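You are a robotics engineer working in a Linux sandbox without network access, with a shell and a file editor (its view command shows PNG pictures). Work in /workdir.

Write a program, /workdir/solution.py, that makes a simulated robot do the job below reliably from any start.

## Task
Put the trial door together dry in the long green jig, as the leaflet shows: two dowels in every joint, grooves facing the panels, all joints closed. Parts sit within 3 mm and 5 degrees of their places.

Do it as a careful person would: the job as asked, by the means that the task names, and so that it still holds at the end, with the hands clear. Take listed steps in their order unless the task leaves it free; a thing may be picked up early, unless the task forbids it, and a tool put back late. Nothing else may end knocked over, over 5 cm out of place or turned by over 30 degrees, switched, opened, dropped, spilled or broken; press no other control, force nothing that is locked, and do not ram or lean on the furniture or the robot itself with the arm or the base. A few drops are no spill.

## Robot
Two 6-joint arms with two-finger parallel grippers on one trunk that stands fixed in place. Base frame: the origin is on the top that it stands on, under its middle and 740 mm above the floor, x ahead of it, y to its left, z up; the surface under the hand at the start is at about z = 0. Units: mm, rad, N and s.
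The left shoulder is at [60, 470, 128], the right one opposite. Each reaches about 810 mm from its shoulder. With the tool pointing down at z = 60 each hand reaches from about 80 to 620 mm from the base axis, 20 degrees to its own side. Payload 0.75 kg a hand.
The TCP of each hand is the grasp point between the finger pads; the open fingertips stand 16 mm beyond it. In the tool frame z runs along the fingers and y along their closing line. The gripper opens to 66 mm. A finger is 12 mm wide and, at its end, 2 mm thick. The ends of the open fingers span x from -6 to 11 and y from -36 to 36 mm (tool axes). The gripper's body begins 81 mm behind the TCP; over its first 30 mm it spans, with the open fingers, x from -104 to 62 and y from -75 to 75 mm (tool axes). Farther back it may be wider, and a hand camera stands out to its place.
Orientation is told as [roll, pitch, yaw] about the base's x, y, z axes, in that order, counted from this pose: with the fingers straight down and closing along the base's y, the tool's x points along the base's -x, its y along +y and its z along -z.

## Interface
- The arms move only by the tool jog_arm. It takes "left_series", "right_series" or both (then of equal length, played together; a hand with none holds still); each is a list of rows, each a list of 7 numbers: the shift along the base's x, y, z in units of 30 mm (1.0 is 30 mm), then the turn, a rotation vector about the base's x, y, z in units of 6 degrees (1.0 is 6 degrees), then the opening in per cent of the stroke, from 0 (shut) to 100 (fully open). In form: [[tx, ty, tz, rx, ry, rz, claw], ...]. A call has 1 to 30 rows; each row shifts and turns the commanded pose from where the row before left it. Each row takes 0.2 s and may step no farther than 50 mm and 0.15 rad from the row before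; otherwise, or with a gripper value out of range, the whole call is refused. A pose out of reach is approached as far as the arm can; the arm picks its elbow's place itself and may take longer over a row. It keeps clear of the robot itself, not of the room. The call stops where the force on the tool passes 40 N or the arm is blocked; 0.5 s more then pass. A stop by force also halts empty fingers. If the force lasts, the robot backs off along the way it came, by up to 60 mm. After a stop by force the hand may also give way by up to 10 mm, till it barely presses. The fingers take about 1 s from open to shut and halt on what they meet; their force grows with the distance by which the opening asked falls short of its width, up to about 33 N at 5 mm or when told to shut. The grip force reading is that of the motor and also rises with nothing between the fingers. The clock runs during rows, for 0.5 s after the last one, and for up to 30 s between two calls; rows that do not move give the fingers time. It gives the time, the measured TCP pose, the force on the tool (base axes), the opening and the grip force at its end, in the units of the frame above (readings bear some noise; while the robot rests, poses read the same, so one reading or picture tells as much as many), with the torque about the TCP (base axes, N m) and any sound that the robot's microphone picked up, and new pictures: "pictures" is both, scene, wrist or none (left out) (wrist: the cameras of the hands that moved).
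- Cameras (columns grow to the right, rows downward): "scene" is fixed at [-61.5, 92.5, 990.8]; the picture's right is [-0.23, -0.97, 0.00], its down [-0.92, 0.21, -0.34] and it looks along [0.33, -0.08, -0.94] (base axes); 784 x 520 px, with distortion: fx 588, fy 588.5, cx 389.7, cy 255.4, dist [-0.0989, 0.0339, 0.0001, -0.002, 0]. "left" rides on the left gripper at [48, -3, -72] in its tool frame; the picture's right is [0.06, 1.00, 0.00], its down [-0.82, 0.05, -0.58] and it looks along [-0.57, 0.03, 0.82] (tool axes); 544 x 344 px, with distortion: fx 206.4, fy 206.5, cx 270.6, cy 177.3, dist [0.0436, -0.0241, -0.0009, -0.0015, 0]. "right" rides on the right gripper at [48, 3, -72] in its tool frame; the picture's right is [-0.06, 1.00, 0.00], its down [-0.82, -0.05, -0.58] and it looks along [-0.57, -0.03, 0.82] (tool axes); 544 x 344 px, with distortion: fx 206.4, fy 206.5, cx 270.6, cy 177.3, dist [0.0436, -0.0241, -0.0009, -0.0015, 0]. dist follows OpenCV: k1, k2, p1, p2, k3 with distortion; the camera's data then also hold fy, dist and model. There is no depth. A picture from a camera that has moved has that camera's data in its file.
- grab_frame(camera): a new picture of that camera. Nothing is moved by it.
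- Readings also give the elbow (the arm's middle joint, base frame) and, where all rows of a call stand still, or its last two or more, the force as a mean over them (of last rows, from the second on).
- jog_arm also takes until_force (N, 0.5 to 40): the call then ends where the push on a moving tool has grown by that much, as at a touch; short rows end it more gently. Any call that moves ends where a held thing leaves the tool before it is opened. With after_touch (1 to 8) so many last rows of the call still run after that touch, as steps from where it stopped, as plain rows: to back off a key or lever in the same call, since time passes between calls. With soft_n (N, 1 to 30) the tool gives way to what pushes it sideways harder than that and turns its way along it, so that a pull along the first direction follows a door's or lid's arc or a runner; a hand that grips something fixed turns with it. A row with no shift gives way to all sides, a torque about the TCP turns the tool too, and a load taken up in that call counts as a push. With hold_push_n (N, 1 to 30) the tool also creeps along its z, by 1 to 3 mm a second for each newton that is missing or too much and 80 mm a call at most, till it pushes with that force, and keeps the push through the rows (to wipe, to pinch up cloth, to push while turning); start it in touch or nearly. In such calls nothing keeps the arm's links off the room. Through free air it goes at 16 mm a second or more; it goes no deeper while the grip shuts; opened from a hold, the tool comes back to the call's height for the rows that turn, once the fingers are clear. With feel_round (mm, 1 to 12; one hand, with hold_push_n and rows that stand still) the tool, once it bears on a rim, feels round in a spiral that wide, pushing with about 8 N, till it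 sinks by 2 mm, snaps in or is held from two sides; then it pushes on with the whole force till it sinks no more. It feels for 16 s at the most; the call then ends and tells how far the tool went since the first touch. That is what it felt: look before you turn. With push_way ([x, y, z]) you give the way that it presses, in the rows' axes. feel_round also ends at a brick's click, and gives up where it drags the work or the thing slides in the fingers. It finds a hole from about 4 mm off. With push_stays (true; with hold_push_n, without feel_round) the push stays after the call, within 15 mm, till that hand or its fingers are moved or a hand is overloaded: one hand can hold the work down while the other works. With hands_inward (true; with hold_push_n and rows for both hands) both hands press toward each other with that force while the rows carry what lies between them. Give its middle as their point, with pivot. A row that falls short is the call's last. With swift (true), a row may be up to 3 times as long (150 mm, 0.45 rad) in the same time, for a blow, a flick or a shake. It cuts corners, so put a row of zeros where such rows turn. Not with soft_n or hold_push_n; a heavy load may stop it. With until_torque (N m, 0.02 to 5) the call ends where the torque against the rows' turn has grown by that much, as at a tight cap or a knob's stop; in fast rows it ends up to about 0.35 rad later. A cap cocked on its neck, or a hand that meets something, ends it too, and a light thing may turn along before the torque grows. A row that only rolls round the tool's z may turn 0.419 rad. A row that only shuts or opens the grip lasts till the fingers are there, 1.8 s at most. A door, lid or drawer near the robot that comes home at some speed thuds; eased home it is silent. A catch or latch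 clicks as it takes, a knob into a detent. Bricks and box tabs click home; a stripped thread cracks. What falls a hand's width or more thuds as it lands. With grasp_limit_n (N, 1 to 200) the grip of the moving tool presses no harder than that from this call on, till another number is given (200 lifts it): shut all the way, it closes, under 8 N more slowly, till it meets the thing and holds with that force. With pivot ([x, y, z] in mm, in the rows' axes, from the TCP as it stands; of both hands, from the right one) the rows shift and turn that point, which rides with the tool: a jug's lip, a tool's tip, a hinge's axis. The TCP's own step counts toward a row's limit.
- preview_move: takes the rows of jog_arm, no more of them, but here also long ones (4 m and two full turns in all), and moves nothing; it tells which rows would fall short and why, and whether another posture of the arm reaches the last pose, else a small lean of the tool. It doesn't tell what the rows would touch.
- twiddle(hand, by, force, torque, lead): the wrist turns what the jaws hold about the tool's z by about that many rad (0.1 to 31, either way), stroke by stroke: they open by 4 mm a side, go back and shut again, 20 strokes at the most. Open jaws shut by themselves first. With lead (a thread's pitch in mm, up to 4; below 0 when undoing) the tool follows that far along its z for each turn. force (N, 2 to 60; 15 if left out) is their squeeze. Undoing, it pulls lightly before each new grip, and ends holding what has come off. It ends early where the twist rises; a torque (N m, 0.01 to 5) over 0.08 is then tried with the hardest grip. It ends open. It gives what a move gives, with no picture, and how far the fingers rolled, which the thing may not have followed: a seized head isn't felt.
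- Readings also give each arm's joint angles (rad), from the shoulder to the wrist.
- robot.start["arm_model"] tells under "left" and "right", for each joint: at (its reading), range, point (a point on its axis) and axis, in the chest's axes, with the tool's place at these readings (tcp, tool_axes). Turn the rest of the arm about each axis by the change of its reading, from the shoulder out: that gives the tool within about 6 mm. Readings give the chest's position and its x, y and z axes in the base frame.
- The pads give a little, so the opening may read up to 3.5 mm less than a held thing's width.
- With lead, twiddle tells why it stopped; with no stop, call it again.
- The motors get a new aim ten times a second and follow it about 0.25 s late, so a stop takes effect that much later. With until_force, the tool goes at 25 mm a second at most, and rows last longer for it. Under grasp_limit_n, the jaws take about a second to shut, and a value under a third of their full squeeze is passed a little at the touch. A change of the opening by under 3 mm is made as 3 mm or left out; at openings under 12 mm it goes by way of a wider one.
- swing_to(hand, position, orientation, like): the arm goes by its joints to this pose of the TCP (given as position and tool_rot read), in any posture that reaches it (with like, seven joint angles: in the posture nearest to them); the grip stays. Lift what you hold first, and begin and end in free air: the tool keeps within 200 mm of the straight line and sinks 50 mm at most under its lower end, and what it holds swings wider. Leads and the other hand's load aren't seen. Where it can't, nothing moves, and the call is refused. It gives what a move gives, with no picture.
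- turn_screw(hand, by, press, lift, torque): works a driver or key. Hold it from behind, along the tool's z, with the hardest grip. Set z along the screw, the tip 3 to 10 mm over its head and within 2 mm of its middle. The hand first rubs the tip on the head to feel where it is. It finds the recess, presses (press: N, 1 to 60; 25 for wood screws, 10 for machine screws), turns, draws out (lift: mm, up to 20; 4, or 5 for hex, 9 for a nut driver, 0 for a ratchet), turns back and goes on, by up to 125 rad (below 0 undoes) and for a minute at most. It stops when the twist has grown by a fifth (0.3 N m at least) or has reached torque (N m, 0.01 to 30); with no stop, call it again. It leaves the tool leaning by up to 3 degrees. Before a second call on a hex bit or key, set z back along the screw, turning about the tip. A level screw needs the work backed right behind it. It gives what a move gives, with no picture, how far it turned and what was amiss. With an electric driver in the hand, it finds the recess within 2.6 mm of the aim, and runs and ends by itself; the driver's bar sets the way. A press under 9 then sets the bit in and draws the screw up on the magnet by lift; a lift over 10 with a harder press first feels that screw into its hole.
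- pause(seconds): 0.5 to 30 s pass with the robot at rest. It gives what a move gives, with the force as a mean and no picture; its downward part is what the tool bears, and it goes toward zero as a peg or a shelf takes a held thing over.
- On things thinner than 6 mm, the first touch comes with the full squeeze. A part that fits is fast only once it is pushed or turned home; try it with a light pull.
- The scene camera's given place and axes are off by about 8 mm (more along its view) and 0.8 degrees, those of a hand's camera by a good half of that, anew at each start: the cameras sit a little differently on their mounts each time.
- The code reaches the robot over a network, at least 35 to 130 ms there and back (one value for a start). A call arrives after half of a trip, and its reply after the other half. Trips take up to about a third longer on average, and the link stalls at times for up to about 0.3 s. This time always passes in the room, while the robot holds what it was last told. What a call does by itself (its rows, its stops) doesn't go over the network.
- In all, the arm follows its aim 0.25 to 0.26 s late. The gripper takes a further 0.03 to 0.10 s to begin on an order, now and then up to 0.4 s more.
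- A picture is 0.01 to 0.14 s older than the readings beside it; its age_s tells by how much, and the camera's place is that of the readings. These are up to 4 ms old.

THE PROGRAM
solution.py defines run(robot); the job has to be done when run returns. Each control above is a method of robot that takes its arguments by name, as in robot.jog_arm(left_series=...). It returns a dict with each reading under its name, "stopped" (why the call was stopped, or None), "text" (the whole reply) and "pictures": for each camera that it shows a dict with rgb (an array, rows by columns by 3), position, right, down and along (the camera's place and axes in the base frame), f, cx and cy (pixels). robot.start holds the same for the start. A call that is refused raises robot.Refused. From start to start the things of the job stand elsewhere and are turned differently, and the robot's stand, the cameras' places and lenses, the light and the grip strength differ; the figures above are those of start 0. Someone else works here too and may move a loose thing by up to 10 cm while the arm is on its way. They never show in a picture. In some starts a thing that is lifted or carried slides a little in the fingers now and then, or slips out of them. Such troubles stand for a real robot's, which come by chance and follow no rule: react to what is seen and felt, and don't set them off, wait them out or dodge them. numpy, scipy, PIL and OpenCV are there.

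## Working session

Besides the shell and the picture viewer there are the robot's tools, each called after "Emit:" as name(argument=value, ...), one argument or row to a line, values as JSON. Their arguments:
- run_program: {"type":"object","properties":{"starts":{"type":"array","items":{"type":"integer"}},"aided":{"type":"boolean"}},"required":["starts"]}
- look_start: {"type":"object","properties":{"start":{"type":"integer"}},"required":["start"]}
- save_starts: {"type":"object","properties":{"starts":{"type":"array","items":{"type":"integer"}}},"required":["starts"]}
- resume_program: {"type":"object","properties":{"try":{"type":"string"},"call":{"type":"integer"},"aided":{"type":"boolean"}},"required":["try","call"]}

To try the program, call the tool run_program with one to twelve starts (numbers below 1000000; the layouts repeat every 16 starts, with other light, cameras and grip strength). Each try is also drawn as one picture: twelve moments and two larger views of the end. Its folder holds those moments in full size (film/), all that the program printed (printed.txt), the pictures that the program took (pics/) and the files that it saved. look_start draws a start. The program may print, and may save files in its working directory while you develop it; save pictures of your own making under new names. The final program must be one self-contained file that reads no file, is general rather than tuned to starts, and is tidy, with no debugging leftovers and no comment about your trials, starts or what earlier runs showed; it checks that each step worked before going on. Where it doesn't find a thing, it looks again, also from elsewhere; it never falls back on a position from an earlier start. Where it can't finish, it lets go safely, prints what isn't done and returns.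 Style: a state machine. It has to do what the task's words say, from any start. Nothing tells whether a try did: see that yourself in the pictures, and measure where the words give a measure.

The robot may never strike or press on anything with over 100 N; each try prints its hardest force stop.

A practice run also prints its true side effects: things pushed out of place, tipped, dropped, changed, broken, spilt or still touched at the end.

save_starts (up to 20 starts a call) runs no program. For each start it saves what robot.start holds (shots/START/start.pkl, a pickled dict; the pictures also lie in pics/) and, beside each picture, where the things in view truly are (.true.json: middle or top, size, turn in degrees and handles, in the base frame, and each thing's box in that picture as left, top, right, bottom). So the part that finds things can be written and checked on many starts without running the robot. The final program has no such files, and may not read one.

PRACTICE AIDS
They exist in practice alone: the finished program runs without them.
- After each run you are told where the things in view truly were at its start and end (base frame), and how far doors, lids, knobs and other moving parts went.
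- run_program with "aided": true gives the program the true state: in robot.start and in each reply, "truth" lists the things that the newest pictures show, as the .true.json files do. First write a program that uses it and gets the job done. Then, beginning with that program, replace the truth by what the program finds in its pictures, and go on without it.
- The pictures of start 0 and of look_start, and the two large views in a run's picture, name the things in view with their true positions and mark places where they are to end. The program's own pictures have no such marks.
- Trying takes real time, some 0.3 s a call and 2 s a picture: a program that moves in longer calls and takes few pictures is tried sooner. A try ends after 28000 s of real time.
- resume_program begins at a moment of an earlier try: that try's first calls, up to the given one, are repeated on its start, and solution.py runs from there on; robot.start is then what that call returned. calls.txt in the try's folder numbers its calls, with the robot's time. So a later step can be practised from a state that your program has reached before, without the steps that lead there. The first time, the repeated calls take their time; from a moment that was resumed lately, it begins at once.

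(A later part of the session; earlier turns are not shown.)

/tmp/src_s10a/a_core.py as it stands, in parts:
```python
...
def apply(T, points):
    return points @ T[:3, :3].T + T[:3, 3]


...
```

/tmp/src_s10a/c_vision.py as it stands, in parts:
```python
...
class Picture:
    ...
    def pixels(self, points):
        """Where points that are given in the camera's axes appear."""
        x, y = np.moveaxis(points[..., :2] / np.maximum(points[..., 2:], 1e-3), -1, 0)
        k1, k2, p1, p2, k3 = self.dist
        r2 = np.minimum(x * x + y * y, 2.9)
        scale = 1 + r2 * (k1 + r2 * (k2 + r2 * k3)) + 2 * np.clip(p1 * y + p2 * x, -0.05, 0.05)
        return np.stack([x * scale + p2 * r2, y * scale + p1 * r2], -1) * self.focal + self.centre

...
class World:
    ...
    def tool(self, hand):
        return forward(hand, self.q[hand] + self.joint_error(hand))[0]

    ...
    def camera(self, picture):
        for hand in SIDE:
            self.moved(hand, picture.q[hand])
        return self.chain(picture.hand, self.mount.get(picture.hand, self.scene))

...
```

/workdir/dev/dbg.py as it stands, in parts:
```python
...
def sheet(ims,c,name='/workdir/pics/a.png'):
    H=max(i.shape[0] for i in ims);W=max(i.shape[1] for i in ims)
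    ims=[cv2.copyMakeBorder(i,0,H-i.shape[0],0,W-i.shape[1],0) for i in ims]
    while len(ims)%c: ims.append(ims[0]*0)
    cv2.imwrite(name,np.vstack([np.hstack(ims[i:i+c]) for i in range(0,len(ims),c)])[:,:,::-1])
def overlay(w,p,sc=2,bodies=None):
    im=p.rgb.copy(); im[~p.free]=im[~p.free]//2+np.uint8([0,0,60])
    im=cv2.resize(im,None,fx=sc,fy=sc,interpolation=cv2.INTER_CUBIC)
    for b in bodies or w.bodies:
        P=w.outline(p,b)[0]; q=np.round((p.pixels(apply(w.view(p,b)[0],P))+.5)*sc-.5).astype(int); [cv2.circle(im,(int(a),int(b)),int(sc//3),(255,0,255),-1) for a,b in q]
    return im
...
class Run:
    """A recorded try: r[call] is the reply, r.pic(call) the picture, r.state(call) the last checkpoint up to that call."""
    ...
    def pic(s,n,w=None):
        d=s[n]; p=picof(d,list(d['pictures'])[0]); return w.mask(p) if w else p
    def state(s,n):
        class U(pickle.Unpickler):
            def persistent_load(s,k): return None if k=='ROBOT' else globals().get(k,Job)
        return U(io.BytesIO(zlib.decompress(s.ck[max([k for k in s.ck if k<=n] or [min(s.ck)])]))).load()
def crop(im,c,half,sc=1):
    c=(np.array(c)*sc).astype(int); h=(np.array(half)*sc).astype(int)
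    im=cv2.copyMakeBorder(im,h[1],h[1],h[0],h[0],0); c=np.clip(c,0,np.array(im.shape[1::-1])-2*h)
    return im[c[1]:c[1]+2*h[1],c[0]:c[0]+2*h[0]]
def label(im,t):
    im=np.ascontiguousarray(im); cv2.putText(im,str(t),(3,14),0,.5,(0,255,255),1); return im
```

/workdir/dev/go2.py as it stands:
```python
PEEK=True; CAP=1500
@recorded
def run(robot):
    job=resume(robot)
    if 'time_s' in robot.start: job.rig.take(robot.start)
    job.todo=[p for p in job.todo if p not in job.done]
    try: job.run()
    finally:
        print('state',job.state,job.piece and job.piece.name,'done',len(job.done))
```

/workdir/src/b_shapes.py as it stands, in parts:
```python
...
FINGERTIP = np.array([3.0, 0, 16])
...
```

```bash
cd /workdir; dev/lq 033_start27 0 0 >/dev/null; dev/lq 035_start27 826 1400 | grep -v 'wider\|align\|held' | cut -c1-125
```

```text
[832] press left 6.5 0.0 10 [ 1.81 -1.54 1.39] [ 1.75 -2.76 4.73]
[835] press left 6.5 0.0 14 [ 1.71 -1.86 -20.83] [ 0.66 -0.98 2.07]
[838] left at [ 1.26 -1.81 -19.84]
[840] TROUBLE press the fingers found nothing to press on
[840] ## revisit dowel in the muntin t=1809
[842] RESULT dowel in the muntin [ 0.95 -0.23 13.69 0.42 -0.04 -0.03] 0.88 15.2
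[842] ## straighten dowel in the muntin t=1809
[851] RESULT dowel in the muntin [ 0.51 -0.26 13.48 0.46 0.12 -0.02] 0.91 7.3
[857] press left 6.5 0.0 10 [ 1.61 -1.2 0.45] [ 1.13 -1.62 3.38]
[860] press left 6.5 0.0 14 [ 1.4 -1.04 -22.47] [-2.53 2.15 -0.94]
[863] left at [ 1. -1.02 -21.39]
[865] TROUBLE press the fingers found nothing to press on
[865] ## revisit dowel in the muntin t=1845
[867] RESULT dowel in the muntin [ 1.61 -0.24 13.41 0.41 0.57 -0.04] 0.84 20.4
[867] ## straighten dowel in the muntin t=1845
[875] RESULT dowel in the muntin [ 1.03 -0.44 13.32 0.7 1.04 -0.02] 0.87 6.5
[884] press left 6.5 0.0 10 [ 1.57 -1.61 -1.55] [ 1.97 -2.68 3.43]
[887] press left 6.5 0.0 14 [ 0.97 -2.22 -22.91] [-3.49 3.42 -1.36]
[890] left at [ 0.48 -1.85 -22.25]
[892] TROUBLE press the fingers found nothing to press on
[892] ## revisit dowel in the muntin t=1885
[894] RESULT dowel in the muntin [ 2.04 0.05 13.07 -0.08 1.38 0.02] 0.81 20.5
[894] ## straighten dowel in the muntin t=1885
[906] RESULT dowel in the muntin [ 0.79 0.38 12.92 -0.54 0.58 0.02] 0.86 7.8
[913] press left 6.5 0.0 10 [ 1.8 -1.9 -2.73] [-0.93 0.72 0.2 ]
[916] press left 6.5 0.0 14 [ 0.68 0.24 -13.85] [-4.44 4.18 -2.15]
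[919] left at [ 0.81 0.2 -13.88]
[921] TROUBLE press the fingers found nothing to press on
[921] ## revisit dowel in the muntin t=1926
[923] RESULT dowel in the muntin [ 1.77 0.18 12.59 -0.26 0.69 0.02] 0.47 23.0
[923] ## straighten dowel in the muntin t=1926
[931] RESULT dowel in the muntin [ 0.29 -0.49 12.96 0.79 -0.15 -0.03] 0.65 6.4
[939] press left 6.5 0.0 10 [ 1.14 -1.23 12.98] [-3.48 4.98 8.89]
[942] press left 6.5 0.0 14 [3.25 0.17 7.76] [-5.16 8.82 7.56]
[945] press left 6.5 0.0 14 [ 4.61 -0.08 4.32] [ 0.7 1.45 14.63]
[948] press left 6.5 0.0 18 [ 4.23 -0.46 0.84] [ 0.47 0.47 18.46]
[951] press left 6.5 0.0 21 [2.02 0.19 0.64] [-6.5 8.69 15.44]
[955] left at [0.12 0.77 1.63]
[959] RESULT dowel in the muntin [ 0.19 -0.41 -0.26 0.97 0.28 -0.03] 0.67 6.7
[966] ## hoist dowel in the muntin t=2008
[999] lower [ 0.53 -0.25 18.44 0.56 -0.55 0.13] [-3.27 4.71 -0.12]
[1000] lower 0 [ 0.93 -0.2 15.56 0.82 -0.46 0.2 ] [-4.05 5.96 2.62]
[1006] RESULT dowel in the muntin [ 0.5 -0.68 15.32 0.81 0.17 -0.02] 0.71 5.6
[1013] press left 6.5 0.0 10 [ 1.82 -0.32 13.29] [-2.23 2.98 7.64]
[1016] press left 6.5 0.0 10 [ 2.58 -0.08 12.59] [-0.86 1.98 11.14]
[1019] press left 6.5 0.0 14 [2.98 0.79 4.39] [-4.83 8.11 5.83]
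[1022] press left 6.5 0.0 14 [2.83 0.52 1.05] [ 1.26 0.49 17.84]
[1025] press left 6.5 0.0 18 [2.07 0.86 0.61] [ 3.54 -1.75 26.89]
[1028] press left 6.5 0.0 21 [-0.11 1.56 0.71] [-1.73 4.4 21.77]
[1032] left at [1.8 0.59 1.32]
[1036] RESULT dowel in the muntin [-0.15 -0.2 0.07 0.65 -0.13 -0.02] 0.84 4.9
[1042] ## hoist dowel in the right stile t=2133
[1060] lower [-0.13 -0.49 18.89 -0.71 0.67 0.22] [-4.27 -6.47 -0.67]
[1061] lower 0 [ 1.28 1.22 16.35 -0.79 0.76 0.17] [-0.5 -1.23 7.15]
[1067] RESULT dowel in the right stile [ 0.57 0.62 16.32 -0.92 0.21 0.03] 0.91 5.7
[1074] press right 6.1 0.0 10 [ 0.63 1.15 16.07] [-1.03 -2.06 9.57]
[1077] press right 6.1 0.0 14 [ 0.56 0.86 14.86] [-3.72 -6.31 11.41]
[1080] press right 6.1 0.0 18 [ 2.04 0.05 13.59] [-1.58 -3.51 17.21]
[1083] press right 6.1 0.0 21 [ 1.83 -0.26 7.13] [-4.84 -8.75 11.86]
[1086] press right 6.1 0.0 21 [2.22 1.03 1.61] [ 3.45 2.09 25.61]
[1089] press right 6.1 0.0 24 [1.46 0.18 1. ] [-2.55 -6.23 21.48]
[1092] press right 6.1 0.0 25 [0.63 0.7 1.03] [ 1.51 -0.98 29.88]
[1096] left at [-1.35 -0.62 4.43]
[1100] RESULT dowel in the right stile [ 0.13 0.11 0.05 -0.56 0.3 0. ] 0.81 1.1
[1111] ## hoist dowel in the right stile t=2256
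[1124] lower [ 0.21 0.35 18.26 0. 0.73 0.05] [-1.89 -2.74 -0.09]
[1125] lower 0 [ 0.35 0.38 16.4 -0.21 0.85 0.09] [ 0.37 -0.11 8.45]
[1131] RESULT dowel in the right stile [ 0.39 0.29 16.19 -0.13 0.5 -0.01] 0.87 1.1
[1139] press right 3.0 0.0 10 [ 1.42 1.15 15.48] [-0.76 -1.39 11.87]
[1142] press right 3.0 0.0 14 [ 0.28 0.44 15.25] [-4.28 -6.21 11.76]
[1145] press right 3.0 0.0 18 [ 0.64 0.72 14.88] [-5.09 -8.32 13.46]
[1148] press right 3.0 0.0 21 [ 0.94 1. 14.55] [ 3.16 3.92 30.22]
[1151] press right 3.0 0.0 24 [ 0.34 0.14 13.86] [-5.08 -8.11 17.72]
[1154] press right 3.0 0.0 25 [-0.54 -0.24 13.32] [-3.06 -4.86 21.8 ]
[1157] press right 3.0 0.0 25 [-0.78 -0.34 12.7 ] [-4.98 -7.2 19.96]
[1160] press right 3.0 0.0 25 [ 0.39 -0.47 12.33] [-3.65 -6.09 21.11]
[1163] press right 3.0 0.0 25 [ 1.67 -0.06 11.47] [ 2.92 2.42 30.05]
[1166] press right 3.0 0.0 25 [ 1.71 -0.19 10.92] [-0.63 -1.77 24.06]
[1169] press right 3.0 0.0 25 [ 0.22 -0.6 10.36] [-3.66 -5.43 21.02]
[1172] press right 3.0 0.0 25 [ 0.17 -0.42 9.97] [ 0.06 -0.35 25.78]
[1176] left at [-0.1 0.25 11.35]
[1178] TROUBLE press the part does not go home
[1178] ## revisit dowel in the right stile t=2379
[1180] RESULT dowel in the right stile [ 0.16 0.1 9.35 -0.04 0.38 -0.01] 0.69 0.2
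[1186] press right 3.0 0.0 10 [ 1.55 -0.59 10.15] [-0.82 -2.47 13.05]
[1189] press right 3.0 0.0 14 [ 2.17 -0.09 10.08] [ 1.45 0.26 19.39]
[1192] press right 3.0 0.0 18 [ 1.74 -0.07 9.33] [ 0.5 -2.11 21.47]
[1195] press right 3.0 0.0 21 [ 1.3 -0.52 6.85] [-0.44 -2.47 21.07]
[1198] press right 3.0 0.0 24 [ 1.39 -0.19 5.57] [ 2.13 0.5 27.68]
[1201] press right 3.0 0.0 27 [ 2.55 -0.5 0.66] [ 3.89 1.05 31.47]
[1204] press right 3.0 0.0 28 [ 0.63 -0.85 0.71] [-1.77 -4.98 30.81]
[1208] left at [ 0.22 -0.02 1.27]
[1212] RESULT dowel in the right stile [ 0.21 0.08 0.09 -0.16 0.52 -0.01] 0.88 0.1
[1218] ## hoist top rail t=2457
[1221] tops [array([0., 0., 0.]), array([0., 0., 0.]), array([0., 0., 0.])]
[1228] tops [array([0.83, 0.25, 0.1 ]), array([ 2.07, -1. , 0.14]), array([ 1.14, 0.34, -0.06])]
[1232] tops [array([ 0.95, -0. , 0.1 ]), array([ 2.21, -1.18, 0.13]), array([ 1.46, 0.32, -0.06])]
[1238] tops [array([ 1.07, -0.04, 0.12]), array([ 2.28, -1.27, 0.13]), array([ 1.39, 0.29, -0.05])]
[1239] lower [ 0.38 -0.48 13.04 -0.2 0.96 -0.22] [-4.83 -8.61 -2.3 ]
[1240] lower 0 [ 0.62 -0.1 12.82 -0.1 1.01 -0.21] [-3.06 -6.92 4.93]
[1241] pushed [-3.37 -2.28 10.84 -0.16 0.08 0.14] [-3.33 -2.21] [-2.09 -3.23 -0.1 ]
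[1244] tops [array([-3. , -0.24, 0.19]), array([ 2.45, -1.33, 0.14]), array([-0.79, 0.32, -0.06])]
[1244] seen [-4.01 6.13 11.01 0.09 0.52 0.1 ]
[1256] RESULT top rail [ 0.93 -0.41 10.64 0.5 -1.6 0.04] 0.93 0.2
[1268] press right 7.7 -152.0 10 [-0.36 0.94 9.66] [ 0.41 1.01 11.93]
[1271] press right 7.7 -152.0 14 [-0.23 1.63 9.46] [ 0.47 0.38 17.37]
[1274] press right 7.7 -152.0 18 [-0.03 1.75 8.89] [ 0.56 0.67 18.75]
[1277] press right 7.7 -152.0 21 [-0.53 -0.21 8.36] [-4.89 -6.06 15.83]
[1280] press right 7.7 -152.0 24 [-1.69 -0.22 8.25] [-2.58 -2.85 20.98]
[1284] left at [-1.03 0.38 8.87]
[1297] press left 3.0 152.0 10 [ 3.21 -2.06 9.63] [-0.83 1.04 9.16]
[1300] press left 3.0 152.0 14 [ 4.89 -1.44 8.09] [-0.58 2.23 13.89]
[1303] press left 3.0 152.0 18 [ 4.26 -1.58 7.29] [ 0.5 0.38 22.76]
[1306] press left 3.0 152.0 21 [ 3.79 -1.83 7. ] [ 1.06 0.98 23.99]
[1309] press left 3.0 152.0 24 [ 2.32 -1.12 6.45] [-4.85 4.64 18.38]
[1312] press left 3.0 152.0 27 [ 1.49 -1.12 6.17] [ 0.9 0.27 27.84]
[1315] press left 3.0 152.0 30 [ 2.07 -0.61 3.49] [ 1.33 -0.18 26.72]
[1319] left at [ 2.12 -1.21 4.36]
[1331] press right 6.1 -152.0 10 [8.29 0.08 9.35] [ 2.07 1.12 18.75]
[1334] press right 6.1 -152.0 14 [6.79 0.02 8.83] [-0.72 -1.51 15.68]
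[1337] press right 6.1 -152.0 18 [5.26 0.66 8.17] [-5.44 -8.3 12.59]
[1340] press right 6.1 -152.0 21 [3.28 0.49 7.86] [-6.13 -8.46 14.72]
[1343] press right 6.1 -152.0 24 [4.47 0.26 7.48] [ 3.34 1.92 32.37]
[1346] press right 6.1 -152.0 27 [ 3.34 -0.12 6.88] [ 1.12 0.51 30.12]
[1346] Traceback (most recent call last):
 File "solution.py", line 1825, in run
 try: main(Recorder(robot))
 ~~~~^^^^^^^^^^^^^^^^^
 File "solution.py", line 1840, in run
 try: job.run()
 ~~~~~~~^^
 File "solution.py", line 1160, in run
 self.state = getattr(self, self.state)()
 ~~~~~~~~~~~~~~~~~~~~~~~~~^^
 File "solution.py", line 1608, in press
 self.bear_on(top, self.touch(top), height)
 ~~~~~~~~~~~~^^^^^^^^^^^^^^^^^^^^^^^^^^^^^^
 File "solution.py", line 1660, in bear_on
 log(' press', hand, round(tip[0], 1), spot[1], force, off, rig.force(hand)); peek(self)
 ~~~~^^^^^^
 File "solution.py", line 1832, in peek
 for h in (OTHER[job.hand],job.hand): job.rig.robot.grab_frame(camera=h)
 ~~~~~~~~~~~~~~~~~~~~~~~~^^^^^^^^^^
 File "solution.py", line 1794, in f
 if time.time()-_T0[0]>CAP: raise SystemError('real time is up')
 ^^^^^^^^^^^^^^^^^^^^^^^^^^^^^^^^^^^^
SystemError: real time is up

[1346] real 1507.2147035598755
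```

```bash
cd /workdir && cat > dev/tipz.py <<'E'
"""tipz.py run cols scale half call[o]...: crops round the working hand's fingertip"""
exec(open('/workdir/dev/dbg.py').read())
ims=[]; r=Run(sys.argv[1]); sc=float(sys.argv[3]); half=int(sys.argv[4])
for a in sys.argv[5:]:
    n=int(a.rstrip('o')); j=r.state(n+1); w=j.world; p=r.pic(n,w)
    im=overlay(w,p,sc) if a.endswith('o') else cv2.resize(p.rgb,None,fx=sc,fy=sc,interpolation=cv2.INTER_CUBIC)
    cam=w.camera(p)[0]; c=p.pixels(apply(inv(cam),apply(w.tool(j.hand),FINGERTIP)-12*Z)); im=crop(im,c,(half,half),sc)
    if cam[2,1]>0: im=im[::-1,::-1]
    ims.append(label(im,n))
sheet(ims,int(sys.argv[2]))
E
python3 dev/tipz.py 035_start27 6 5 32 831o 856o 883o 912o 938o 1012o 830 855 882 911 937 1011 834 859 886 915 941 1015 833 858 885 914 940 1014
```

```text
(no output)
```

View /workdir/pics/a.png

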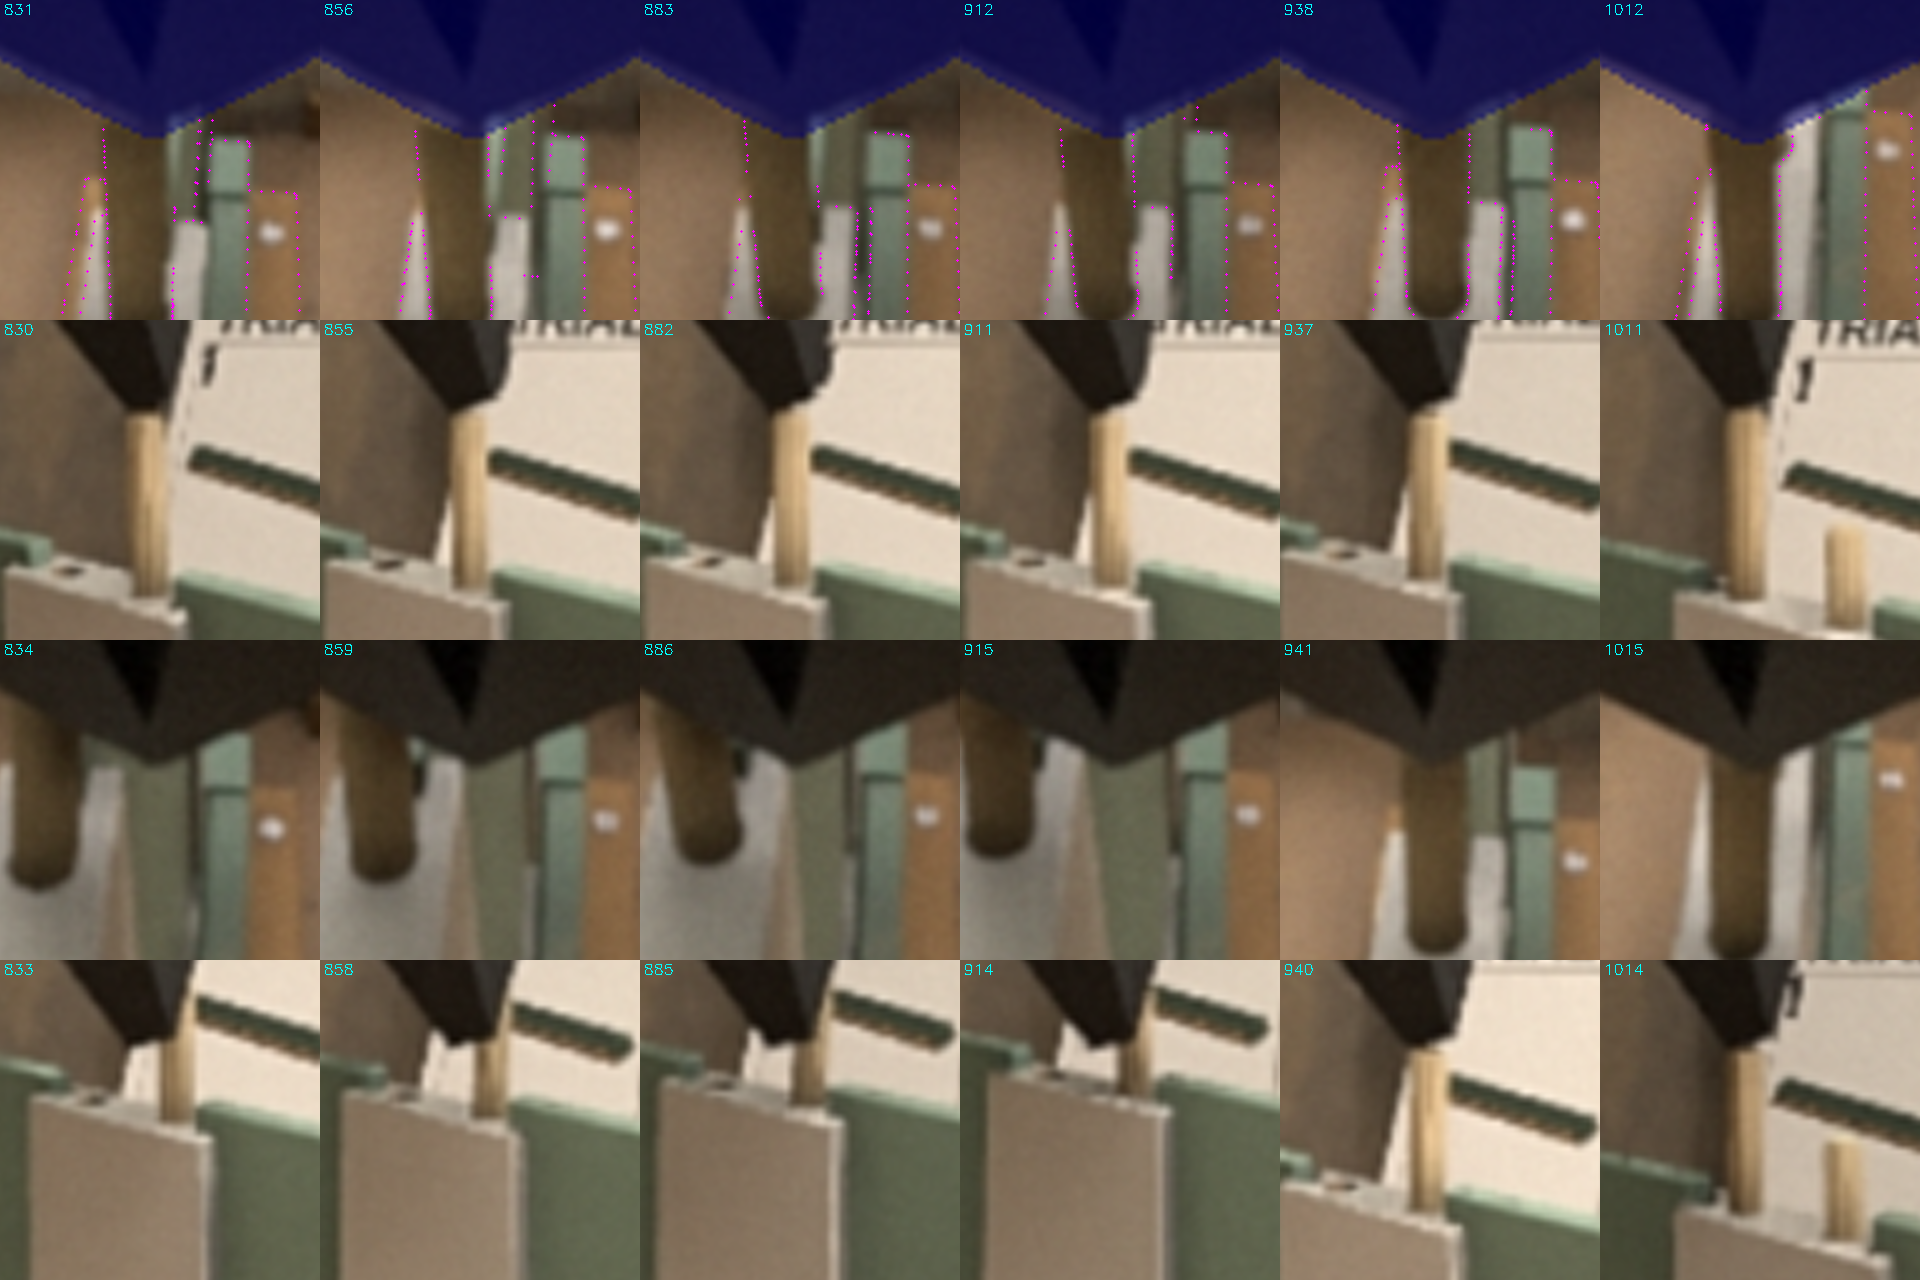

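```bash
cd /workdir && wc -l src/*.py
```

```text
  163 src/a_core.py
  161 src/b_shapes.py
  384 src/c_vision.py
  122 src/d_find.py
  245 src/e_motion.py
  700 src/f_job.py
 1775 total
```

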